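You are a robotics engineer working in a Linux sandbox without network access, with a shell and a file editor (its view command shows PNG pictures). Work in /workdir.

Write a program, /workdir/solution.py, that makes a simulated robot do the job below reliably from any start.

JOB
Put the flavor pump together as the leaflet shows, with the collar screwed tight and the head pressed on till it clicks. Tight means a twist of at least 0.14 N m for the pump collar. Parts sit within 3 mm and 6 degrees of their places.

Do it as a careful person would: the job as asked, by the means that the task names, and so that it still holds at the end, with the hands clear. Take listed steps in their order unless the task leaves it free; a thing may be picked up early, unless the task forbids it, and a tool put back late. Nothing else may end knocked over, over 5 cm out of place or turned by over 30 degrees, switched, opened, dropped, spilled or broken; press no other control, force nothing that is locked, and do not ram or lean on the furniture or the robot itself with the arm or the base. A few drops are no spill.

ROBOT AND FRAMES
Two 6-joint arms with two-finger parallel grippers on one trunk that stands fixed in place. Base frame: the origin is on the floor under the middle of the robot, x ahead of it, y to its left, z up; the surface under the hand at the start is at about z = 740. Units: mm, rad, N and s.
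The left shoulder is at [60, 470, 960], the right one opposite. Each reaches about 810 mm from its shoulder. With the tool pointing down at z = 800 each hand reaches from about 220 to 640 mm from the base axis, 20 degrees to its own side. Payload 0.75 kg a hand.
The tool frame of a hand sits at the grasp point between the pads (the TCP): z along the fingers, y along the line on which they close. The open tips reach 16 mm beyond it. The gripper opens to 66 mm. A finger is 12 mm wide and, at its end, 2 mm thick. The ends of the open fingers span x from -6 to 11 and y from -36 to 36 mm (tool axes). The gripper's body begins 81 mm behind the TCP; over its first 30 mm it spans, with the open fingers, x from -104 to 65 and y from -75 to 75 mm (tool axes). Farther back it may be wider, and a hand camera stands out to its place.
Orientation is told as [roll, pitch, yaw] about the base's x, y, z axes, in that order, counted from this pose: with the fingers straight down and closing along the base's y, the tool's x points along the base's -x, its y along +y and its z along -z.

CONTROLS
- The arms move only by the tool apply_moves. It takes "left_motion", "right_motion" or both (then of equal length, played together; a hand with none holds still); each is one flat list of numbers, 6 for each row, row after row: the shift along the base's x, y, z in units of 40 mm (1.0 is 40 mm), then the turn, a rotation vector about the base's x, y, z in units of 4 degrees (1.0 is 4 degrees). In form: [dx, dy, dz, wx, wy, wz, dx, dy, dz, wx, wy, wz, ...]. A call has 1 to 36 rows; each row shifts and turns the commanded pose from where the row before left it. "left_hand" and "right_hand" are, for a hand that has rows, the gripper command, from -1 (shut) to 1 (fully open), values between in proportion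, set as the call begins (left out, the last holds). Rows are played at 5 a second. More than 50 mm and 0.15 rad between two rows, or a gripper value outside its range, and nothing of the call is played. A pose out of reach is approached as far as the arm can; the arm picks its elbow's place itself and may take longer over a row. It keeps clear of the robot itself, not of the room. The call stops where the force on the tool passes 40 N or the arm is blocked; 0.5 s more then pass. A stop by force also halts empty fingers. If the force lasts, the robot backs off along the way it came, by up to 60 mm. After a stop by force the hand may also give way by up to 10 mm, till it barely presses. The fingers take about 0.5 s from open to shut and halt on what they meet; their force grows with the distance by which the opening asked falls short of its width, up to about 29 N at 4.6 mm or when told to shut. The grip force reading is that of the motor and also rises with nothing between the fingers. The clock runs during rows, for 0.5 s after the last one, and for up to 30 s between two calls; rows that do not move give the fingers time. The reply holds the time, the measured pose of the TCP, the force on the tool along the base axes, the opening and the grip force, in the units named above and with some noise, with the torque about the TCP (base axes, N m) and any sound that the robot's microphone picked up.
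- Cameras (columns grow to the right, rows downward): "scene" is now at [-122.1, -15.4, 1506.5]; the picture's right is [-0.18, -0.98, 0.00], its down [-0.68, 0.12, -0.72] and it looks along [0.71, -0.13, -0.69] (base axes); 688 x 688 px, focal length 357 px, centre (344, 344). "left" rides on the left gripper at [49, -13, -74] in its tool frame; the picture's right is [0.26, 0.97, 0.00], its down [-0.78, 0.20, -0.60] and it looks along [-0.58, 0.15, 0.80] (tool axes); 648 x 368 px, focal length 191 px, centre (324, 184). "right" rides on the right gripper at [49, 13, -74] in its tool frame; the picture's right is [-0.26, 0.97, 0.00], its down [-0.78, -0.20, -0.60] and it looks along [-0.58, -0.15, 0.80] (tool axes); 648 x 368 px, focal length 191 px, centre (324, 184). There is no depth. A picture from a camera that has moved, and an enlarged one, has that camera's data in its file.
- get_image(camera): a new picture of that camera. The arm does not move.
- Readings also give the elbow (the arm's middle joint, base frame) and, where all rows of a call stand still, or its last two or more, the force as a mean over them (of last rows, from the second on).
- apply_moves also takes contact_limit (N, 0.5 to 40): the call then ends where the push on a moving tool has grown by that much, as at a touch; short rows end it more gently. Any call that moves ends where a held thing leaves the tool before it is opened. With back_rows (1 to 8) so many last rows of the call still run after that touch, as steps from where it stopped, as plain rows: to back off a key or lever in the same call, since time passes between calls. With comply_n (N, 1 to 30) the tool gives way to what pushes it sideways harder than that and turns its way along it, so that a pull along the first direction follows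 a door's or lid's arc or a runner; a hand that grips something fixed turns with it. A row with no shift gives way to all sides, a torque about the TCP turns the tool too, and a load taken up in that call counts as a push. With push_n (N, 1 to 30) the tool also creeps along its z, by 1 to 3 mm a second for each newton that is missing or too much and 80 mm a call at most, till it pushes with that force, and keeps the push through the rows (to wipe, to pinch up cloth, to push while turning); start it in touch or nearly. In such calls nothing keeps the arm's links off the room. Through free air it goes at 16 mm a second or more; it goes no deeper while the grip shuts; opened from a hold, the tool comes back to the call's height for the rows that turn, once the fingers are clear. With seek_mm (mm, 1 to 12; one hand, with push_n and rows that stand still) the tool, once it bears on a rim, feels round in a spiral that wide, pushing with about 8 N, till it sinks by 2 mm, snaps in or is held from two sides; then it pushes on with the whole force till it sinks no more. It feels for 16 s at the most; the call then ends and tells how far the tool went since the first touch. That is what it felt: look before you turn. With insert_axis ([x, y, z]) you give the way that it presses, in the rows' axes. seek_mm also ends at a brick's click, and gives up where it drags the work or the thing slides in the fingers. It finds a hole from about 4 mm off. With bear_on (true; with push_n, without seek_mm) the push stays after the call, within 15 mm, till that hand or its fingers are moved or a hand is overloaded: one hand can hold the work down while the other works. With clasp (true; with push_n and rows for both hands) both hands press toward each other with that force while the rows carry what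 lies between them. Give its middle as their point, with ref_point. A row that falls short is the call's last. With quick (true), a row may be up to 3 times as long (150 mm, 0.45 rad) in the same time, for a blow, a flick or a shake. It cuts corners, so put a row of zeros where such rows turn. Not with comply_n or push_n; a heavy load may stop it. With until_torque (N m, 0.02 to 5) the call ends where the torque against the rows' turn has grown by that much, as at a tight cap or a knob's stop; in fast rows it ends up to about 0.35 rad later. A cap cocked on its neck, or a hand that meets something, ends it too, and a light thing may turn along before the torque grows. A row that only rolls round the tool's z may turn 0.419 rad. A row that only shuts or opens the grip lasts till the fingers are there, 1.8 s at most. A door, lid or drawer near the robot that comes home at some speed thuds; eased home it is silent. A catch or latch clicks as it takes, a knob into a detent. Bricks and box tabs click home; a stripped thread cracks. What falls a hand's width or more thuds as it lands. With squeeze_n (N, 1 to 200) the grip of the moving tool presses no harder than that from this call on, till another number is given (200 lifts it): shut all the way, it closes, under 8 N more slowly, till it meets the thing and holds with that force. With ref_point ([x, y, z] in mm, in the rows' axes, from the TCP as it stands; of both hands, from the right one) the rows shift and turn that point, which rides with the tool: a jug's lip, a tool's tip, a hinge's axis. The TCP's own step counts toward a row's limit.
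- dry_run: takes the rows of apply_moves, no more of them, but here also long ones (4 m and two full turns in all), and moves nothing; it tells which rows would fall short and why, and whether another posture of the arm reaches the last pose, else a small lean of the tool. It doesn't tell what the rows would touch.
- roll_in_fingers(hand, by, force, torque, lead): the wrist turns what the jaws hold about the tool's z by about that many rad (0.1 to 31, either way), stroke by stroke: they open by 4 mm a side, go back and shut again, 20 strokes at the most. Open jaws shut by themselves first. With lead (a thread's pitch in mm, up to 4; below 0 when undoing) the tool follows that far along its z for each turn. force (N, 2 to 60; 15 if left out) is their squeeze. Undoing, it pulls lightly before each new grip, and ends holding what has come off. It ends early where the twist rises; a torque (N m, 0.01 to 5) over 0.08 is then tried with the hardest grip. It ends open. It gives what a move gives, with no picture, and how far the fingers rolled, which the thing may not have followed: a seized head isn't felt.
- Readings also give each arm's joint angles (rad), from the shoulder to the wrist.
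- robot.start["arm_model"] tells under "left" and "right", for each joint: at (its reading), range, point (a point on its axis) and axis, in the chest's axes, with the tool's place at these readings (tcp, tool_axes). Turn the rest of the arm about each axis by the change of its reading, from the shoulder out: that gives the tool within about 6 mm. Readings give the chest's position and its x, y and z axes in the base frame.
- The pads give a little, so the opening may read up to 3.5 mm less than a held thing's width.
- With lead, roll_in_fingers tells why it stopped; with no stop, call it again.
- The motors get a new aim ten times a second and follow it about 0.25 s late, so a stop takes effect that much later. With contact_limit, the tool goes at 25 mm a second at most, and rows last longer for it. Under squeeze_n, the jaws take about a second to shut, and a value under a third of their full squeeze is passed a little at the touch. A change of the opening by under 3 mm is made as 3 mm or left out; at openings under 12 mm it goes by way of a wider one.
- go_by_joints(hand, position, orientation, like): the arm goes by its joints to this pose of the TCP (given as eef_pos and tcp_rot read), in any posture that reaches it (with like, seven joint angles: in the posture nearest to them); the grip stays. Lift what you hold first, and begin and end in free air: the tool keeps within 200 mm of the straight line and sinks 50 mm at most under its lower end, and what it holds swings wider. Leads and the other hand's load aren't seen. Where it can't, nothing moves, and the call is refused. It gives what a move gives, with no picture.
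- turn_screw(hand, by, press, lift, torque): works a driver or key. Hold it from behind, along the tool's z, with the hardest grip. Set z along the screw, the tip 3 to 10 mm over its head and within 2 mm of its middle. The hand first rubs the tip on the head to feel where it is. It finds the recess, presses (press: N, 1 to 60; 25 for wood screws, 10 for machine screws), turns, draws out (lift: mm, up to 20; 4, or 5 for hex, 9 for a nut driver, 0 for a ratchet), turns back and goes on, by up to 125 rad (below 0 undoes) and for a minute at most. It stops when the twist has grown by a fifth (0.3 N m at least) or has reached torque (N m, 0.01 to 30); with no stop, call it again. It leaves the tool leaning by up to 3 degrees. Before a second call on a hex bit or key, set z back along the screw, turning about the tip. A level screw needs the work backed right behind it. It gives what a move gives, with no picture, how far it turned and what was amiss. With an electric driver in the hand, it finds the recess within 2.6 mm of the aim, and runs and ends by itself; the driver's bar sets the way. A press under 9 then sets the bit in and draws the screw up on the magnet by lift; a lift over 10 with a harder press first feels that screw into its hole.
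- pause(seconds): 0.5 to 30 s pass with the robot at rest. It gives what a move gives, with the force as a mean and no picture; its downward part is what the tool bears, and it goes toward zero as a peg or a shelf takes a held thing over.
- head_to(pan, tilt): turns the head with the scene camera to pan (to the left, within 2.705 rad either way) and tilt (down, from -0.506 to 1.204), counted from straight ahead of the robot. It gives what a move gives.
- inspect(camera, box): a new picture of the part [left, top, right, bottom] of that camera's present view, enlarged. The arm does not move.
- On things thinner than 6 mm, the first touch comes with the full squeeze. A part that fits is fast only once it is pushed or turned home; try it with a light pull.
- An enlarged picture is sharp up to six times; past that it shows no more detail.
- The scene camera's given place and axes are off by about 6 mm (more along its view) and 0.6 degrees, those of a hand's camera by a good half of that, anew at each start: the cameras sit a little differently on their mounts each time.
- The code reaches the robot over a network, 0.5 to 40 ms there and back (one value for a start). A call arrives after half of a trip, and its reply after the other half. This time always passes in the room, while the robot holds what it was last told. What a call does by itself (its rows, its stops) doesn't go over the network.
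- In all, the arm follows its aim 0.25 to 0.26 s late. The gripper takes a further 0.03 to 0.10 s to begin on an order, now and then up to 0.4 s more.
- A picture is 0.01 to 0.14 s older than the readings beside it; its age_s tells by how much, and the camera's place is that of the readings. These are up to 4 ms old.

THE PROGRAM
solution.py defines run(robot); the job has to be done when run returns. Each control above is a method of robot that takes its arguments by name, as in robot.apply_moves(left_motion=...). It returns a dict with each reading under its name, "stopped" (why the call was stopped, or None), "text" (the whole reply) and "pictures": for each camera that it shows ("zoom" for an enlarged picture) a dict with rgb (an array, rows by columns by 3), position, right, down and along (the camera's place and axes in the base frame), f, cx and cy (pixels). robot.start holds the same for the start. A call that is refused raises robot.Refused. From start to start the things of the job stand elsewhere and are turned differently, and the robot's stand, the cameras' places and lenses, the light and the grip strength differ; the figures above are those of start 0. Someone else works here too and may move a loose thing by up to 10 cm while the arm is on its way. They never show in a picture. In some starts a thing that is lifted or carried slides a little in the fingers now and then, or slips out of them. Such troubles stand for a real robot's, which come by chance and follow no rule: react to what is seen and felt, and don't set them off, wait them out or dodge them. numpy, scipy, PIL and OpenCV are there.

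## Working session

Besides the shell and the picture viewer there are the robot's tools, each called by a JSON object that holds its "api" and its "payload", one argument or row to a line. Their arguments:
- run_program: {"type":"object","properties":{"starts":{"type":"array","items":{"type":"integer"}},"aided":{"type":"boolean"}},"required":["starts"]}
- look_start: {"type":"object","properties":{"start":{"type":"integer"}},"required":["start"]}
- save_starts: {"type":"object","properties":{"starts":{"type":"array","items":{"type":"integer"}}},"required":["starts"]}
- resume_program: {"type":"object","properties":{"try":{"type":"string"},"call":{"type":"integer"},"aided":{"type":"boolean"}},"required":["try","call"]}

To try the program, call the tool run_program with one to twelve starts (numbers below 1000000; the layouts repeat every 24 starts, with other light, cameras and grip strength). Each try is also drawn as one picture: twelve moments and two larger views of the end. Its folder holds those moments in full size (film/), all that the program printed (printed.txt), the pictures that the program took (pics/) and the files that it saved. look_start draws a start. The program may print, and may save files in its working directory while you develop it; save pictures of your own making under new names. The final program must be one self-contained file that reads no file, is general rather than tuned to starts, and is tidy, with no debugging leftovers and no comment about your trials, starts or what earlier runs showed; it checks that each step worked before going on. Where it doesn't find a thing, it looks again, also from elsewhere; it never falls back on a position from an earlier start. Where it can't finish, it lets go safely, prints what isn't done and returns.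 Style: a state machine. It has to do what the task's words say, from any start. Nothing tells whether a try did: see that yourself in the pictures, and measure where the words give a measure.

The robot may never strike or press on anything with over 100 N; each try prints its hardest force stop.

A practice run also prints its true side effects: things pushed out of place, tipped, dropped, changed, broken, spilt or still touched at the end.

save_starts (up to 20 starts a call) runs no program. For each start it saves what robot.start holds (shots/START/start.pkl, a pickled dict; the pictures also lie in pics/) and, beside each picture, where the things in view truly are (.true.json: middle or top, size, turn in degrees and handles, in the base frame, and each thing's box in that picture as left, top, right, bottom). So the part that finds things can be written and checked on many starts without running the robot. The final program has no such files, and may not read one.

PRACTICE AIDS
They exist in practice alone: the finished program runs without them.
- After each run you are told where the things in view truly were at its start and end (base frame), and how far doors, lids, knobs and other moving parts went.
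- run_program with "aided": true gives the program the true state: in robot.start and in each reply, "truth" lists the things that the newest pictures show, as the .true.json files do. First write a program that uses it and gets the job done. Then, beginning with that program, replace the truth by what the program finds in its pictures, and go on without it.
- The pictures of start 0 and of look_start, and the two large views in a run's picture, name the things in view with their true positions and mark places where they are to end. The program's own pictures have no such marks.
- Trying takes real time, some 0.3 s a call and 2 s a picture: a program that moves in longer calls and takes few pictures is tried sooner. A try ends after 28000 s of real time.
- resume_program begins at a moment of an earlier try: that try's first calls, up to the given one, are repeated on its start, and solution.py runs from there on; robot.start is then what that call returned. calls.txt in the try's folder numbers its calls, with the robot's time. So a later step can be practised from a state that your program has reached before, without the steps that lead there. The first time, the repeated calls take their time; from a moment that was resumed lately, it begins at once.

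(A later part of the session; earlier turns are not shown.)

```bash
cd /workdir/dev; cat cell.py
```

```text
WORK_X = (230, 720)
WORK_YS = ((-470, -150), (-160, 100), (90, 380))
STAND_VIEWS = ((0.0, 0.38, 60, 925), (0.7, 0.52, 70, 925), (-0.6, 0.56, 80, 925), (0.1, 0.7, 150, 935))


def heading_to(arm, point):
    way = point - arm.kin.shoulder
    return np.arctan2(way[1], way[0])


class Cell:
    """The robot with its cameras and what it knows of the things."""

    def __init__(self, robot):
        self.link = Link(robot)
        self.arms = [Arm(self.link, "left"), Arm(self.link, "right")]
        self.cameras = {arm: HandCamera(self.link, arm) for arm in self.arms}
        self.scene = SceneCamera(self.link)
        self.stand = Thing("stand", STAND, GREY, symmetry=2 * np.pi)
        self.block = Thing("drying block", BLOCK, BROWN, symmetry=np.pi)
        standing, fallen = ["standing"], ["fallen"]
        self.collar = Thing("collar", COLLAR, BLACK, [Grip(22, 45, 4), Grip(17, 45, 9, use=fallen)], falls=[(0, 90), (0, 180)])
        self.head = Thing("head", HEAD, BLACK, [Grip(24, 34, 4)], 2 * np.pi)
        self.ring = Thing("dose ring", RING, RED, [Grip(8, 22, 12, low=True)], falls=[(0, 90)])
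        self.jar = Thing("jar", JAR, CLEAR, [Grip(99, 36, 8, use=standing), Grip(55, 56, 4, use=fallen)], np.pi / 2, 0.3, [(0, 90)])
        self.cup = Thing("cup", CUP, STEEL, [Grip(40, 46, 4, squeeze=10), Grip(26, 43.5, 6, squeeze=10, use=fallen)],
                         likeness=0.47, falls=[(0, 85.5), (0, 180)])
        self.barrel = Thing("barrel", BARREL, WHITE, [Grip(105.5, 25, 11)], likeness=0.35, falls=[(0, 85)])
        self.ball = Thing("ball", BALL, STEEL, [Grip(6, 12, 14.5, low=True, steepest=30)], likeness=0.3)
        self.spring = Thing("spring", SPRING, STEEL, [Grip(30, 17.6, 6, use=standing), Grip(28, 17.6, 12, low=True, use=fallen)],
                            likeness=0.2, falls=[(0, 90)])
        self.plunger = Thing("plunger", PLUNGER, WHITE, [Grip(52, 10, 5, use=standing), Grip(64, 10, 5, use=standing),
                                                         Grip(50, 10, 13.5, low=True, use=fallen)], falls=[(0, 93.8)])
        self.things = [self.stand, self.block, self.collar, self.head, self.ring, self.jar, self.cup,
                       self.barrel, self.ball, self.spring, self.plunger]
        self.wells = {self.barrel: pose([-70, 0, 6]), self.spring: pose([-20, 0, 22]),
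                      self.plunger: pose([25, 0, 23]), self.ball: pose([70, 0, 30])}
        for part in self.wells:
            part.base = self.block

    def other(self, arm):
        return self.arms[1 - self.arms.index(arm)]

    def load(self, arm):
        return next((thing for thing in self.things if thing.holder is arm), None)

    def riders(self, base):
        return [thing for thing in self.things if thing.base is base]

    def obstacles(self, *without):
        return [(t.shape, t.pose) for t in self.things if t.pose is not None and t.holder is None and t not in without]

    def note(self, thing, place):
        """Takes down a thing's pose; what sits on it goes along."""
        for rider in self.riders(thing):
            self.note(rider, place @ (self.wells[rider] if thing is self.block else inv(thing.pose) @ rider.pose))
        thing.pose = place

    # Moving about

    def bulk(self, arm):
        """Points of a hand and of what it holds, in the tool's frame."""
        part = self.load(arm)
        return np.vstack([hand_points(arm.gap()), *([apply(part.pose, part.shape.skin)] if part else [])])

    def room(self, arm, tool):
        return clearance(apply(tool, self.bulk(arm)), self.obstacles()).min()

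    def travel(self, arm, tool):
        goal = arm.solve(tool)
        path = None if goal is None else route(arm, goal, self.bulk(arm), self.obstacles() + [(HAND, self.other(arm).tool())])
        if path is None:
            raise Setback(f"the {arm.side} arm found no free way")
        if not arm.follow(path):
            raise Setback(f"the {arm.side} arm was stopped")

    def lifted(self, arm, tool, room):
        """The pose tool, raised as far as it takes to give the hand that much room."""
        return next((t for t in (shifted(tool, UP * up) for up in range(0, 150, 6)) if self.room(arm, t) >= room), tool)

    def rest(self, *arms):
        for arm in arms:
            side = np.sign(arm.kin.shoulder[1])
            tool = pose([370, 400 * side, 1030], tool_axes(-0.2 * side, 0.25))
            if np.linalg.norm(arm.tool()[:3, 3] - tool[:3, 3]) > 50:
                self.travel(arm, tool)

    def station(self, arm, options, obstacles):
        """Takes an empty hand to the best of some (cost, tool pose) and opens it; False if none will do."""
        rated, points = [(np.inf, None)], hand_points(66)
        for cost, tool in options:
            room = clearance(apply(tool, points), self.obstacles() + obstacles).min()
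            cost += 0.3 * strain(arm, arm.solve(tool)) + (max(40 - room, 0) / 8) ** 2
            rated.append((cost if room > 18 else np.inf, tool))
        cost, tool = min(rated, key=lambda option: option[0])
        if np.isfinite(cost) and np.abs(between(arm.tool(), tool) / np.repeat([25, 0.15], 3)).max() > 1:
            self.travel(arm, tool)
        if np.isfinite(cost) and arm.gap() < 60:
            arm.grip(66)
        return np.isfinite(cost)

    def eye_at(self, arm, eye, axes):
        return pose(eye - axes @ self.cameras[arm].mount[:3, 3], axes)

    def watch(self, arm, target, busy):
        """Sets a hand up to look at the point target from the side, across the other hand's pose busy."""
        options = []
        for swing, distance in product(np.radians([0, -15, 15, -30, 30, -45, 45]), (190, 220, 250, 290)):
            heading = heading_to(arm, target) + swing
            across = np.cos(heading - np.arctan2(busy[1, 2], busy[0, 2]))
            eye = target - distance * (about(2, heading) @ about(1, 0.52))[:, 0]
            options.append((distance / 60 + 6 * across ** 2, self.eye_at(arm, eye, tool_axes(heading, 0.6))))
        return self.station(arm, options, [(HAND, shifted(busy, UP * up)) for up in (0, 60)])

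    def peer(self, arm, target):
        """Sets a hand's camera straight over the point target, to look down past the fingers."""
        camera, options = self.cameras[arm], []
        fingers = np.vstack(Fingers(66).spread(FINGER_POINTS)) - camera.mount[:3, 3]
        for swing, tilt, roll, height in product((-0.4, 0, 0.4), np.arange(0.4, 1.2, 0.15), np.arange(-3, 3.1, 0.25), (135, 160)):
            axes = tool_axes(heading_to(arm, target) + swing, tilt) @ about(2, roll)
            tool = self.eye_at(arm, target + UP * height, axes)
            if np.hypot(*(fingers @ axes.T)[:, :2].T).min() > 12 and camera.takes_in(tool, target):
                options.append((tilt, tool))
        return self.station(arm, options, [(HAND, self.other(arm).tool())])

    def overlook(self, arm, tool, target):
        """Takes a hand to near the pose tool, drawn back or leaning less till the point target is well in view."""
        camera, options = self.cameras[arm], []
        back = -unit((tool @ camera.mount)[:3, 2] * [1, 1, 0])
        for away, up, nod in product((0, 35, 70, 105), (25, 50, 80), (0, 0.15, 0.3, 0.45)):
            drawn = shifted(tool, back * away + UP * up) @ pose(np.zeros(3), about(1, nod))
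            if camera.takes_in(drawn, target):
                options.append((abs(away - 30) / 30 + up / 30 + nod / 0.15, drawn))
        return self.station(arm, options, [(HAND, self.other(arm).tool())])

    # Looking

    def shoot(self, arm, points, margin=1.15):
        """A picture from a hand, with what the other hand hides masked out."""
        for a in self.arms:
            a.park()
        picture = self.cameras[arm].shoot(points, margin)
        picture.arm, picture.tools = arm, {a: a.tool() for a in self.arms}
        other = self.other(arm)
        frame = inv(picture.pose) @ picture.tools[other]
        if frame[2, 3] > 70:
            Fingers(other.gap()).block(picture, frame, 2.5)
        return picture

    def scene_views(self):
        self.rest(*self.arms)
        return [Overview(self.scene.shoot(np.array(box(WORK_X, np.add(ys, (-70, 70)), (TABLE, TABLE + 60))), 1.0), WORK_X, ys)
                for ys in WORK_YS]

    def hand_views(self):
        """The table once more, from the hands that are free."""
        views = []
        for arm in self.arms:
            side = np.sign(arm.kin.shoulder[1])
            for x, y in ((230, 90), (330, 300), (400, 80)) if self.load(arm) is None else ():
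                self.travel(arm, pose([x, y * side, 1060], tool_axes(-0.3 * side, 0.1)))
                views.append(Overview(self.shoot(arm, None), (x + 20, x + 320), (y * side - 180, y * side + 180), 120))
            self.rest(arm)
        return views

    def find(self, thing, views):
        """Checks that a thing is where it was, and else looks for it all over the table."""
        if thing.pose is not None:
            rating, place = confirm(views, thing, thing.pose)
            RATINGS.append((thing.name, "confirm", rating))
            if rating > 1:
                return True
        attitudes = thing.attitudes([np.eye(4)], np.radians(5))
        rating, place = pick_out(views, thing, attitudes, self.obstacles(thing, *self.riders(thing)))
        RATINGS.append((thing.name, "search", rating))
        if rating > 1 and thing is self.block:
            place = max((place, place @ spun(np.pi)), key=lambda p: sum(
                confirm(views, part, p @ self.wells[part])[0] for part in self.riders(thing) if part.tint is WHITE))
        if rating > 1:
            SAY("  found", thing.name, rating, place[:3, 3], np.degrees(yaw_of(place))) if thing.pose is not None else None
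            self.note(thing, place)
        return rating > 1

    def survey(self, things, needed):
        """Finds the things on the table. Those that are needed are also sought from the hands; returns the missing."""
        views = self.scene_views()
        missing = [thing for thing in things if not self.find(thing, views)]
        missing = [thing for thing in missing if not self.find(thing, views) and thing in needed]
        views = self.hand_views() if missing else []
        return [thing for thing in missing if not self.find(thing, views)]

    def frames(self, picture, view, things, poses):
        for thing, place in zip(things, poses):
            if thing.holder is None:
                yield view @ place
            elif thing.holder is picture.arm:
                yield inv(self.cameras[picture.arm].mount) @ place
            else:
                yield view @ picture.tools[thing.holder] @ place

    def refine(self, pictures, spreads, lead, guesses=()):
        """Fits things to pictures, in the frame of the arm lead. spreads: each thing's doubt round its pivot.

        guesses: further places to start the first thing from. Returns for each thing its fitted pose and how well its outline fits each picture.
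        """
        things = list(spreads)
        rest = [t for t in self.things if t.pose is not None and t not in things and not t.shape.clear]
        moved = [np.linalg.norm((p.tools[lead] - pictures[-1].tools[lead])[:3, 3]) if p.arm is lead else 200 for p in pictures]
        doubts = [np.repeat([0.25 + distance / 160, 0.0015 + distance / 6e4], 3) for distance in moved]
        spread = np.concatenate(list(spreads.values()) + doubts)
        fixed = [list(zip([t.shape for t in rest], self.frames(p, inv(p.pose), rest, [t.pose for t in rest]))) for p in pictures]

        def poses(x):
            return [t.pose @ t.pivot @ nudge(x[6 * k:6 * k + 6]) @ inv(t.pivot) for k, t in enumerate(things)]

        def sightings(x):
            found, places = [], poses(x)
            for k, picture in enumerate(pictures, len(things)):
                frames = list(self.frames(picture, inv(picture.pose @ nudge(x[6 * k:6 * k + 6])), things, places))
                for thing, frame in zip(things, frames):
                    screens = [(t.shape, f) for t, f in zip(things, frames) if t is not thing and not t.shape.clear]
                    found.append((picture, thing.shape, frame, screens + fixed[k - len(things)]))
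            return found

        def merit(result):
            return np.nan_to_num(result[2]).sum() - 0.002 * np.sum((result[0] / spread) ** 2)

        starts = [np.pad(guess, (0, len(spread) - 6)) for guess in [np.zeros(6), *guesses]]
        starts = starts[:1] + [catch(sightings, spread, start) for start in starts]
        x, _, shares = max((fit(sightings, spread, start, (5, 3, 2, 1.3, 1.0)) for start in starts), key=merit)
        SHOW(things, sightings(x), shares, x)
        return dict(zip(things, zip(poses(x), shares.reshape(len(pictures), len(things)).T)))

    def study(self, thing, arm, doubt, earlier=()):
        """Takes the pose of a thing at rest from a new picture and earlier ones of the same hand."""
        picture = self.shoot(arm, thing.skin(), 1.2 + 2.5 * doubt / thing.shape.radius)
        thing.pivot = pose(thing.shape.middle, thing.pose[:3, :3].T)
        spread = [doubt, doubt, 2, 0.01, 0.01, 0.06 if thing.period(thing.pose) else 1e-6]
        place, shares = self.refine([*earlier, picture], {thing: spread}, arm)[thing]
        if not shares[-1] > thing.likeness:
            raise Setback(f"the {thing.name} isn't where it was")
        axes = about(2, yaw_of(place @ inv(thing.pose))) @ thing.pose[:3, :3]
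        self.note(thing, pose(apply(place, thing.shape.middle) - axes @ thing.shape.middle, axes))
        return picture

    def in_barrel(self, part):
        """Looks down the barrel for the ball or the spring, whose steel stands out from its white."""
        barrel, mouth = self.barrel, UP * 110
        for arm in sorted(self.arms, key=lambda a: np.linalg.norm(a.kin.shoulder - barrel.pose[:3, 3])):
            self.rest(self.other(arm))
            if self.peer(arm, apply(barrel.pose, mouth)):
                break
        picture = self.shoot(arm, apply(barrel.pose, mouth + box((-22, 22), (-22, 22), (0,))))
        barrel.pivot = pose(mouth)
        place, shares = self.refine([picture], {barrel: [3, 3, 1.5, 0.01, 0.01, 1e-6]}, arm)[barrel]

        def brightness(rings):
            points = np.vstack([BALL.solids[0].rim(radius, z, 0.3 * radius)[0] for radius, z in rings])
            return picture.sample(picture.pixels(apply(inv(picture.pose) @ place, points))[None])[0, :, 0]

        rings = [(1, 44), (2.5, 44), (4, 44)] if part is self.ball else [(8, 60), (8, 70), (8, 80), (8, 88)]
        steel = np.mean(np.abs(brightness(rings) - np.median(brightness([(15, 97)]))) > 0.23)
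        SAY("  steel", steel)
        return shares[0] > barrel.likeness and steel > 0.3

    def calibrate(self):
        """Finds how the cameras sit and how the joints' readings are off, from views of the stand."""
        views, first, stand = [], self.stand.pose, self.stand.pose
        for arm in self.arms:
            camera, pictures = self.cameras[arm], []
            for swing, tilt, back, height in STAND_VIEWS:
                axes = tool_axes(heading_to(arm, first[:3, 3]) + swing, tilt)
                tools = [pose([*first[:2, 3] - d * unit(axes[:2, 2]), height], axes) for d in range(back, back + 150, 10)]
                self.travel(arm, next((t for t in tools if strain(arm, arm.solve(t)) < 12), tools[-1]))
                pictures.append(camera.shoot(mask=False))
            self.rest(arm)
            camera.find_mount(pictures)
            for picture in pictures:
                tool, covariance, share = resect(picture, arm.tool(picture.joints), camera.mount, stand)
                RATINGS.append(("stand", "resect", share))
                if share > self.stand.likeness:
                    views.append((arm, picture.joints, inv(stand) @ tool, covariance))
                    stand, misses = find_offsets(self.arms, views, stand)
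        scene = self.scene_views()
        rating, seen = confirm(scene, self.stand, first)
        SAY("  calibrated", len(views), misses if views else None, stand[:2, 3] - first[:2, 3], rating)
        if len(views) < 7 or misses.max() > 3.5 or rating < 1:
            raise Setback("the views of the stand don't agree")
        self.scene.pose = stand @ inv(seen) @ self.scene.pose
        pictures = [view.picture for view in scene]
        x = fit(lambda x: [(p, STAND, inv(self.scene.pose @ nudge(x)) @ stand) for p in pictures], [6, 6, 12, 0.008, 0.008, 0.008])[0]
        self.scene.pose, self.stand.pose = self.scene.pose @ nudge(x), stand

    # Handling

    def approach(self, part, arm, local):
        """Brings the open hand over a part, looking on the way. local: the tool's pose in the part's frame."""
        tool = part.pose @ local
        over = part.skin()[:, 2].max() + 20 - tool[2, 3]
        if not self.overlook(arm, shifted(tool, UP * over), np.append(apply(part.pose, part.shape.middle)[:2], part.skin()[:, 2].min())):
            raise Setback(f"the {arm.side} hand can't look at the {part.name}")
        if part.base is self.block:
            self.study(self.block, arm, 6)
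        picture = self.study(part, arm, 1.5 if part.base is self.block else 6)
        self.travel(arm, self.lifted(arm, shifted(part.pose @ local, UP * over - unit(tool[:3, 2] * [1, 1, 0]) * 10), 6))
        self.study(part, arm, 2, [picture])
        return over

    def take(self, part, plan):
        """Closes the fingers on a part, without lifting it."""
        arm, grip, point = plan.arm, plan.grip, plan.grip.point
        over = self.approach(part, arm, plan.take)
        tool = part.pose @ plan.take
        arm.grip(grip.opening)
        arm.settle(shifted(tool, UP * over), point, 1.5, 4)
        arm.slide(shifted(tool, UP * 8), contact_limit=12)
        arm.settle(shifted(tool, UP * 8), point, 0.7, 3)
        arm.sink(shifted(tool, UP * (-6 if grip.low else 1)), point, steer=20, force=3.5)
        before = arm.miss(tool, point)
        if before[2] < -6:
            raise Setback(f"the fingers didn't get down round the {part.name}")
        gap = arm.grip(0, squeeze_n=grip.squeeze)
        SAY("  gripped", before[:3], gap)
        if not -4.5 < gap - grip.width < 9:
            raise Setback(f"the fingers missed the {part.name}")
        held = inv(arm.tool()) @ tool @ inv(plan.leave)
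        held[1, 3] -= apply(held, UP * grip.height)[1]
        part.holder, part.grip, part.base, part.pose = arm, grip, None, held

    def holds(self, part):
        return part.holder.gap() > part.grip.width - 7

    def in_hand(self, part, wide):
        """The doubt about a held part's pose, and poses to try: it may slide along the pads and turn about their normal."""
        if not self.holds(part):
            raise Setback(f"the {part.name} has slipped out of the fingers")
        part.pivot = pose(UP * part.grip.height, about(2, np.arctan2(-part.pose[1, 0], part.pose[1, 1])))
        if not wide or part is self.ball:
            return [1.5, 0.4, 1.5, 0.01, 0.04, 0.025], []
        guesses = [(0, 0, -7, 0, 0, 0), (0, 0, -14, 0, 0, 0)] + [(0, 0, z, 0, b, 0) for z in (0, -9) for b in (-0.15, 0.15)]
        return [4, 0.5, 6, 0.012, 0.12, 0.05], guesses + [(0, 0, 0, 0, 0, c) for c in (-0.07, 0.07) if part.symmetry]

    def let_go(self, arm, opening):
        part = self.load(arm)
        if part:
            part.pose, part.holder = part.place(), None
        arm.grip(opening)
        arm.slide(shifted(arm.tool(), UP * 25 - arm.tool()[:3, 2] * 20))

    def suit(self, part, goal):
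        """Picks, among a held part's like turns, the one that its arm leaves best at goal; returns the cost."""
        arm = part.holder
        turns = np.arange(0, 2 * np.pi - 1e-6, part.symmetry or np.radians(10))
        costs = [hold_cost(arm, part.grip, goal @ inv(part.pose @ spun(a)), self.obstacles()) for a in turns]
        part.pose = part.pose @ spun(turns[np.argmin(costs)])
        return min(costs)
```

```bash
cd /workdir/dev; cat world.py scan.py shapes.py
```

```text
def lattice(corners, step):
    """Points through the hull of some corners, about step apart."""
    corners = np.array(corners, float)
    t = np.linspace(0, 1, 40)[:, None, None, None]
    points = (corners[:, None] * t + corners[None] * (1 - t)).reshape(-1, 3)
    return np.vstack([corners, points[np.unique(np.round(points / step), axis=0, return_index=True)[1]]])


def box(xs, ys, zs):
    return [(x, y, z) for x in xs for y in ys for z in zs]


HAND_BOXES = [box((30, 68), (-32, 32), (-62, -105)), box((-35, 35), (-75, 75), (-81, -111)),
              box((-104, 38), (-40, 40), (-105, -200))]
HAND_POINTS = np.vstack([lattice(b, 22) for b in HAND_BOXES])
FINGER_POINTS = np.vstack([lattice(Fingers.HULLS[0], 7), lattice(Fingers.HULLS[1], 14)])
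HAND = Shape([Loft([(10, -81), (10, 17)], core=(18, 52)), Loft([(20, -230), (20, -62)], core=(66, 55), at=(-18, 0, 0))])


def hand_points(gap):
    return np.vstack([*Fingers(gap).spread(FINGER_POINTS), HAND_POINTS])


def at_rest(shape, axes):
    """The pose in which a shape that is turned like axes touches the ground, with its middle over the origin."""
    return pose([*-(axes @ shape.middle)[:2], -(shape.skin @ axes[2]).min()], axes)


def stands(place):
    return place[2, 2] > 0.9


class Thing:
    """A thing of the job. Its pose is in the room or, while it is held, in its holder's tool frame.

    symmetry: the turn after which it is the same again, 0 if it is round. likeness: the least share of its
    outline that shows in a picture. falls: the turns about x and then y, in degrees, in which it comes to rest
    when it falls over. base: the thing that it sits on, None for the table.
    """

    def __init__(self, name, shape, tint, grips=(), symmetry=0.0, likeness=0.5, falls=()):
        self.name, self.shape, self.tint, self.grips = name, shape, tint, grips
        self.symmetry, self.likeness = symmetry, likeness
        self.falls = [at_rest(shape, Rotation.from_euler("xy", fall, degrees=True).as_matrix()) for fall in falls]
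        self.pose = self.base = self.holder = self.grip = None
        self.pivot = np.eye(4)

    def place(self):
        return self.pose if self.holder is None else self.holder.tool() @ self.pose

    def skin(self):
        return apply(self.place(), self.shape.skin)

    def period(self, place):
        """The turn about the plumb line after which it is the same again, at a pose."""
        return self.symmetry if abs(place[2, 2]) > 0.9 else 2 * np.pi

    def attitudes(self, rests, step):
        """The poses rests, each in all its turns about the plumb line."""
        return [spun(yaw) @ rest for rest in rests for yaw in np.arange(0, max(self.period(rest) - 1e-6, 1e-6), step)]


class Grip:
    """The fingers close on width at height on a part's axis, which crosses the pads at depth along them.

    A low grip is taken with the fingertips on the surface that the part rests on. steepest: the hand's greatest
    lean there, in degrees. use: whether the grip serves a part that stands, one that has fallen over, or both.
    """

    def __init__(self, height, width, depth, low=False, squeeze=200, steepest=70, use=("standing", "fallen")):
        self.height, self.width, self.point = height, width, np.array([2.0, 0, depth])
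        self.low, self.squeeze, self.steepest, self.use = low, squeeze, steepest, use
        self.opening = min(width + 14, 66)

    def tool(self, spin, tilt):
        return pose(UP * self.height, tool_axes(spin, tilt)) @ pose(-self.point)


def clearance(points, obstacles, floor=TABLE):
    """Each point's distance from the table, the leaflet behind the work and the obstacles."""
    room = np.minimum(points[:, 2] - floor, 720 + 0.25 * (points[:, 2] - TABLE) - points[:, 0])
    for shape, place in obstacles:
        near = np.linalg.norm(points - apply(place, shape.middle), axis=1) < shape.radius + 40
        if near.any():
            room[near] = np.minimum(room[near], shape.distance(apply(inv(place), points[near])))
    return np.minimum(room, 40)


def strain(arm, q):
    """How badly a posture suits fine work; infinite where the arm can't take it."""
    if q is None or q[2] < 0.62 or q[4] < 0.25 or (np.abs(q - arm.kin.limits.mean(1)) > np.ptp(arm.kin.limits, axis=1) / 2 - 0.12).any():
        return np.inf
    stretch = 1 / np.sin(min(q[2] - arm.kin.crook, np.pi / 2)) - 1
    return (stretch / 0.25) ** 2 + (max(0.55 - q[4], 0) / 0.15) ** 2 + (q[3] / 1.3) ** 4 + (q[5] / 2.0) ** 4


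def route(arm, goal, points, obstacles, margin=18.0):
    """Joint postures to goal that keep the hand's points clear: straight if it can be, else over the top."""
    start = arm.joints()

    def room(q):
        return clearance(apply(arm.tool(q), points), obstacles).min()

    def raised(q, height):
        up = arm.solve(shifted(arm.tool(q), UP * min(height, 60)))
        up, left = (q, height) if up is None or up[2] < 0.6 or up[4] < 0.22 else (up, max(height - 60, 0))
        return [up, up - [0, left / 600, 0, 0, 0, 0]]

    def spaced(corners):
        for a, b in zip(corners, corners[1:]):
            count = int(np.abs(b - a).max() / 0.04) + 1
            yield from (a + (b - a) * (k + 1) / count for k in range(count))

    ends = [(arm.tool(q)[:3, 3], room(q)) for q in (start, goal)]
    best, most = None, -np.inf
    for first, last in ((0, 0), (40, 0), (0, 40), (40, 40), (90, 30), (30, 90), (90, 90), (160, 60), (60, 160), (170, 170), (260, 260)):
        path = list(spaced([start, *raised(start, first), *raised(goal, last)[::-1], goal]))
        spare = np.inf
        for q in path:
            place = arm.tool(q)[:3, 3]
            need = min(margin, *(have - 2 + 0.25 * np.hypot(*(place - end)[:2]) for end, have in ends))
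            spare = min(spare, room(q) - need)
            if spare < min(most, 0):
                break
        if spare >= 0:
            return path
        if spare > most:
            best, most = path, spare
    return best if most > -margin / 2 else None


SPINS = np.radians(np.arange(-180, 180, 10))
TILTS = np.radians(np.arange(-175, 181, 5))
FORWARD = (TILTS > np.radians(7)) & (TILTS < np.radians(72))
RELAY = 5
SIGHT_LINE = np.linspace(RIGHT_MOUNT[:3, 3] * [1, 0, 1], [12, 0, -12], 9)


def lean_of(tool):
    return np.degrees(np.arccos(np.clip(-tool[2, 2], -1, 1)))


def hold_cost(arm, grip, tool, obstacles, rise=50):
    """How badly it suits an arm to come down to the pose tool with its fingers a little open."""
    cost = strain(arm, arm.solve(tool)) if lean_of(tool) < 80 else np.inf
    if cost < 30:
        cost = max(cost, strain(arm, arm.solve(shifted(tool, UP * rise))))
    if cost < 30:
        points = hand_points(grip.opening)
        grace = (12 if grip.low else 7) * np.clip((points[:, 2] + 30) / 40, 0, 1)
        room = min((clearance(apply(shifted(tool, UP * up), points), obstacles) + grace).min() for up in (0, 20, 40))
        if room > 5:
            sight = min(clearance(apply(shifted(tool, UP * up), SIGHT_LINE), obstacles, floor=0).min() for up in (0, 20))
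            return cost + (max(16 - room, 0) / 4) ** 2 + (np.clip(12 - sight, 0, 12) / 4) ** 2
    return np.inf


def hold_costs(arm, part, place, grip, obstacles, tilts, steepest, rise):
    """The cost of holding a part at place, by tilt and spin of the hand in the part's frame."""
    costs = np.full((len(TILTS), len(SPINS)), np.inf)
    for i, j in product(np.flatnonzero(tilts), range(len(SPINS))):
        local = grip.tool(SPINS[j], TILTS[i])
        tool = place @ local
        if lean_of(tool) < steepest + 1 and abs(tool[2, 1]) < 0.15:
            cost = hold_cost(arm, grip, tool, obstacles, rise)
            if np.isfinite(cost) and part.shape.distance(apply(local, hand_points(grip.opening))).min() > 1.5:
                costs[i, j] = cost + 1.6 * (lean_of(tool) / steepest) ** 2
    return costs


def free_spots(part, obstacles, fallen):
    """Poses on the table, near both arms, in which a part can be stood or, if fallen is set, also laid."""
    standing = part.attitudes([np.eye(4)] * (part.shape is not BARREL), np.pi / 2)
    lying = part.attitudes(part.falls[:1] * fallen, np.pi / 6)
    spots = [shifted(attitude, [x, y, TABLE]) for attitude, x, y in
             [*product(standing, (340, 400, 460), range(-180, 181, 60)), *product(lying, (330, 400), range(-240, 241, 120))]]
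    return [spot for spot in spots if clearance(apply(spot, part.shape.skin), obstacles, floor=0).min() > 20]


class Plan:
    """One way to carry a part to goal: the tool's pose in the part's frame as it takes it and as it leaves it."""

    def __init__(self, cost, arm, grip, take, leave, goal):
        self.cost, self.arm, self.grip, self.take, self.leave, self.goal = cost, arm, grip, take, leave, goal


class Planner:
    """Finds a way to carry a part to a goal, by way of spots on the table where one grip won't do.

    A hold is an arm, a grip, a tilt and a spin. Holds that are the same to the part are of one kind.
    """

    def __init__(self, arms, part, obstacles):
        self.arms, self.part, self.obstacles = arms, part, obstacles
        self.fallen = not stands(part.pose)
        arm, grip, tilt, spin = np.indices((len(arms), len(part.grips), len(TILTS), len(SPINS)))
        keys = arm, grip, tilt * (part.shape is not BALL), spin % max(round(part.symmetry / (SPINS[1] - SPINS[0])), 1)
        self.kinds = np.ravel_multi_index(keys, [key.max() + 1 for key in keys])

    def holds(self, place, rise=50, last=False):
        """The cost of each hold at place. The last place, and all places of a part that stands, take a forward tilt."""
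        tilts = FORWARD | (self.fallen and not last)
        costs = np.full(self.kinds.shape, np.inf)
        for (a, arm), (g, grip) in product(enumerate(self.arms), enumerate(self.part.grips)):
            if ("fallen" if self.fallen else "standing") in grip.use or stands(place) and self.fallen:
                steepest = 70 if last else grip.steepest
                costs[a, g] = g / 2 + hold_costs(arm, self.part, place, grip, self.obstacles, tilts, steepest, rise)
        return costs

    def by_kind(self, costs):
        least = np.full(self.kinds.max() + 1, np.inf)
        np.minimum.at(least, self.kinds, costs)
        return least

    def leg(self, takes, leaves, goal):
        total = self.by_kind(takes) + self.by_kind(leaves)
        take, leave = (np.unravel_index(np.where(self.kinds == total.argmin(), costs, np.inf).argmin(), costs.shape)
                       for costs in (takes, leaves))
        grip = self.part.grips[take[1]]
        return Plan(total.min(), self.arms[take[0]], grip, *(grip.tool(SPINS[h[3]], TILTS[h[2]]) for h in (take, leave)), goal)

    def first_leg(self, goal, rise):
        """The way straight to goal or, where that is awkward, to a spot from which it goes on more easily."""
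        takes, leaves = self.holds(self.part.pose), self.holds(goal, rise, last=True)
        best = self.leg(takes, leaves, goal)
        spots = free_spots(self.part, self.obstacles, self.fallen) if best.cost > 14 else []
        if spots:
            holds = [self.holds(spot) for spot in spots]
            kinds = np.array([self.by_kind(costs) for costs in holds])
            legs = np.array([(kinds + row).min(1) for row in kinds])
            onward = (kinds + self.by_kind(leaves)).min(1)
            for _ in range(2):
                onward = np.minimum(onward, np.maximum(legs, onward).min(1) + RELAY)
            totals = np.maximum((kinds + self.by_kind(takes)).min(1), onward) + RELAY + 0.01 * onward
            if totals.min() < best.cost:
                best = self.leg(takes, holds[totals.argmin()], spots[totals.argmin()])
        if not np.isfinite(best.cost):
            raise Setback(f"no hand can take the {self.part.name} to its place")
        return best


def plan_swing(arms, part, grip, obstacles):
    """The arm, the tilt and the range of spins with which a part is best turned where it sits."""
    options = []
    for arm in arms:
        costs = hold_costs(arm, part, part.pose, grip, obstacles, FORWARD, 70, 10)
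        for t, first, count in product(np.flatnonzero(FORWARD), range(len(SPINS)), (3, 4, 5, 6)):
            worst = costs[t].take(range(first, first + count + 1), mode="wrap").max()
            options.append((worst + TILTS[t] + 20 / count, arm, TILTS[t], SPINS[first] + np.radians([10 * count, 0])))
    cost, *swing = min(options, key=lambda option: option[0])
    SAY("  swing", swing[0].side, cost, np.degrees(swing[1]), np.degrees(swing[2]))
    if not np.isfinite(cost):
        raise Setback(f"no hand can turn the {part.name}")
    return swing
class Overview:
    """A picture of the table, made ready to be searched for things. xs, ys: the part that it is to cover."""

    STEP = 3.0

    def __init__(self, picture, xs, ys, piece=1000):
        self.picture, self.view = picture, inv(picture.pose)
        self.pieces = [((x, min(x + piece, xs[1])), (y, min(y + piece, ys[1])))
                       for x in np.arange(*xs, piece) for y in np.arange(*ys, piece)]
        self.open = (picture.blocked == 0).astype(np.float32)
        self.edges = [m * self.open for m in picture.edge_maps(2.0)]
        spots, here = self.spots(xs, ys), np.zeros((1, 3))
        tones = self.gather(spots, [picture.tone], here)[self.gather(spots, [self.open], here) > 0]
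        self.tint = picture.tone - (np.median(tones, axis=0) if len(tones) else 0)

    def spots(self, xs, ys):
        x, y = np.meshgrid(np.arange(*xs, self.STEP), np.arange(*ys, self.STEP))
        return np.dstack([x, y, np.full(x.shape, TABLE)])

    def gather(self, spots, images, points):
        """For each spot, the mean of what the images hold where the points lie from that spot."""
        picture = self.picture
        lens = np.array([[picture.f, 0, picture.centre[0]], [0, picture.f, picture.centre[1]], [0, 0, 1]])
        return sum(cv2.warpPerspective(image, lens @ np.column_stack([self.view[:3, :2] * self.STEP, seen]),
                                       spots.shape[1::-1], flags=cv2.WARP_INVERSE_MAP)
                   for image, seen in zip(images, apply(self.view, points + spots[0, 0]))) / len(points)

    def search(self, thing, attitudes, obstacles=(), pieces=None):
        """For each piece, the free spot and the attitude that suit the thing's outline and colour best."""
        mean, spread = np.float32(thing.tint)
        colour = self.open / (1 + (((self.tint - mean) / spread) ** 2).sum(2) / 3) ** 2
        for piece in pieces or self.pieces:
            spots, best = self.spots(*piece), (0.0, None)
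            free = np.ones(spots.shape[:2])
            for shape, place in obstacles:
                free *= shape.distance(apply(inv(place), spots + UP * 8)) > 3
            for attitude in attitudes:
                points, _, normals = self.picture.contour(thing.shape, self.view @ shifted(attitude, spots.mean((0, 1))))
                if len(points) >= 8:
                    every = len(points) // 70 + 1
                    edges = [self.edges[k] for k in directions(normals[::every])]
                    inside = apply(attitude, thing.shape.inside)
                    scores = free * self.gather(spots, edges, apply(attitude, points[::every]))
                    scores *= np.sqrt(self.gather(spots, [colour] * len(inside), inside))
                    if scores.max() > best[0]:
                        best = scores.max(), shifted(attitude, spots.reshape(-1, 3)[scores.argmax()])
            yield best

    def settle(self, thing, place):
        """The pose, slid and turned on the table till the outline fits best, and how well it fits."""
        def moved(x):
            return pose(place[:3, 3] + [x[0], x[1], 0], about(2, x[2]) @ place[:3, :3])

        x, _, shares = fit(lambda x: [(self.picture, thing.shape, self.view @ moved(x))], [4, 4, 0.08], widths=(3, 2, 1.3, 1.0))
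        return moved(x), np.nan_to_num(shares[0])


def pick_out(overviews, thing, attitudes, obstacles=(), pieces=None):
    """The best match of a thing in some overviews: its rating, which is over 1 for a true one, and its pose."""
    found = [(*match, view) for view in overviews for match in view.search(thing, attitudes, obstacles, pieces)]
    best = (0.0, None)
    for score, place, view in sorted(found, key=lambda match: -match[0])[:3]:
        if score > 0.1:
            place, share = view.settle(thing, place)
            best = max(best, (np.sqrt(score * share) / (0.8 * thing.likeness), place), key=lambda match: match[0])
    return best


def confirm(overviews, thing, place, reach=9):
    """The like, for a thing that is thought to be at about this pose."""
    x, y = place[:2, 3]
    piece = ((x - reach, x + reach + 1), (y - reach, y + reach + 1))
    return pick_out(overviews, thing, [shifted(place, [-x, -y, -TABLE])], pieces=[piece])
TABLE = 740.0

STAND = Shape([Loft([(12, 0), (12, 30)], rims=[1], core=(43, 73), sides=False)],
              [Loft([(4, 8), (4, 30)], rims=[1], core=(25.5, 25.5), at=(0, 42.5, 0), sides=False),
               Loft([(21.5, 20), (21.5, 30)], rims=[1], at=(0, -34.7, 0), sides=False)])
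BLOCK = Shape([Loft([(6, 0), (6, 34)], rims=[0, 1], core=(89, 24))])
JAR = Shape([Loft([(6, 0), (6, 81), (5, 84)], rims=[0, 2], core=(22, 22)), Loft([(17.3, 84), (17.3, 105)], rims=[1])],
            [Loft([(14.2, 80), (14.2, 105)], rims=[1], sides=False)], True, [Loft([(2.1, 8), (2.1, 76)], core=(22, 22))])
BARREL = Shape([Loft([(4, 0), (4, 29), (12.5, 37.3), (12.5, 110)], rims=[2, 3]), Loft([(17.5, 94), (17.5, 97)], rims=[0, 1])],
               [Loft([(9.3, 40), (9.3, 109), (10.4, 110)], rims=[1], sides=False)])
BALL = Shape([Sphere(6.0)])
SPRING = Shape([Loft([(8.8, 0), (8.8, 37.6)], rims=[0, 1])], clear=True)
PLUNGER = Shape([Loft([(9, 0), (9, 13)], rims=[0, 1]), Loft([(5, 13), (5, 73), (4, 74)], rims=[2])])
COLLAR = Shape([Loft([(22.4, 0), (22.4, 34)], rims=[0, 1])],
               [Loft([(5.55, 0), (5.55, 33), (6.6, 34)], rims=[1, 2], sides=False), Loft([(19, 0), (19, 31)], rims=[0], sides=False)])
RING = Shape([Loft([(11, 0), (11, 14)], rims=[0, 1])],
             [Loft([(5.4, 0), (5.4, 13), (6.45, 14)], rims=[1, 2], sides=False)])
CUP = Shape([Loft([(19.5, 0), (23.5, 51.3)], rims=[0, 1])], [Loft([(18.5, 1), (22.4, 51.3)], rims=[1], sides=False)])
HEAD = Shape([Loft([(13.7, 0), (13.7, 14), (14.6, 14.1), (17, 25.8), (14, 28)], rims=[0, 3, 4]),
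              Loft([(3.55, 17), (3.55, 66)], at=(0, 0, 20.5), axes=about(0, np.pi / 2 + 0.03)),
              Loft([(3.55, 0), (3.55, 9)], rims=[0], at=(0, -77, 0))])

# Colours against the table's, as mean and spread of log brightness, red less green and green less blue.
GREY = ((-0.2, -0.12, -0.23), (0.25, 0.04, 0.05))
BROWN = ((-0.8, 0.13, -0.03), (0.25, 0.07, 0.08))
CLEAR = ((-0.2, -0.07, -0.09), (0.2, 0.035, 0.045))
WHITE = ((-0.08, -0.09, -0.17), (0.25, 0.05, 0.06))
STEEL = ((-0.33, -0.07, -0.17), (0.45, 0.08, 0.14))
BLACK = ((-1.0, -0.11, -0.24), (0.25, 0.06, 0.09))
RED = ((-0.66, 0.73, -0.14), (0.3, 0.2, 0.1))
```

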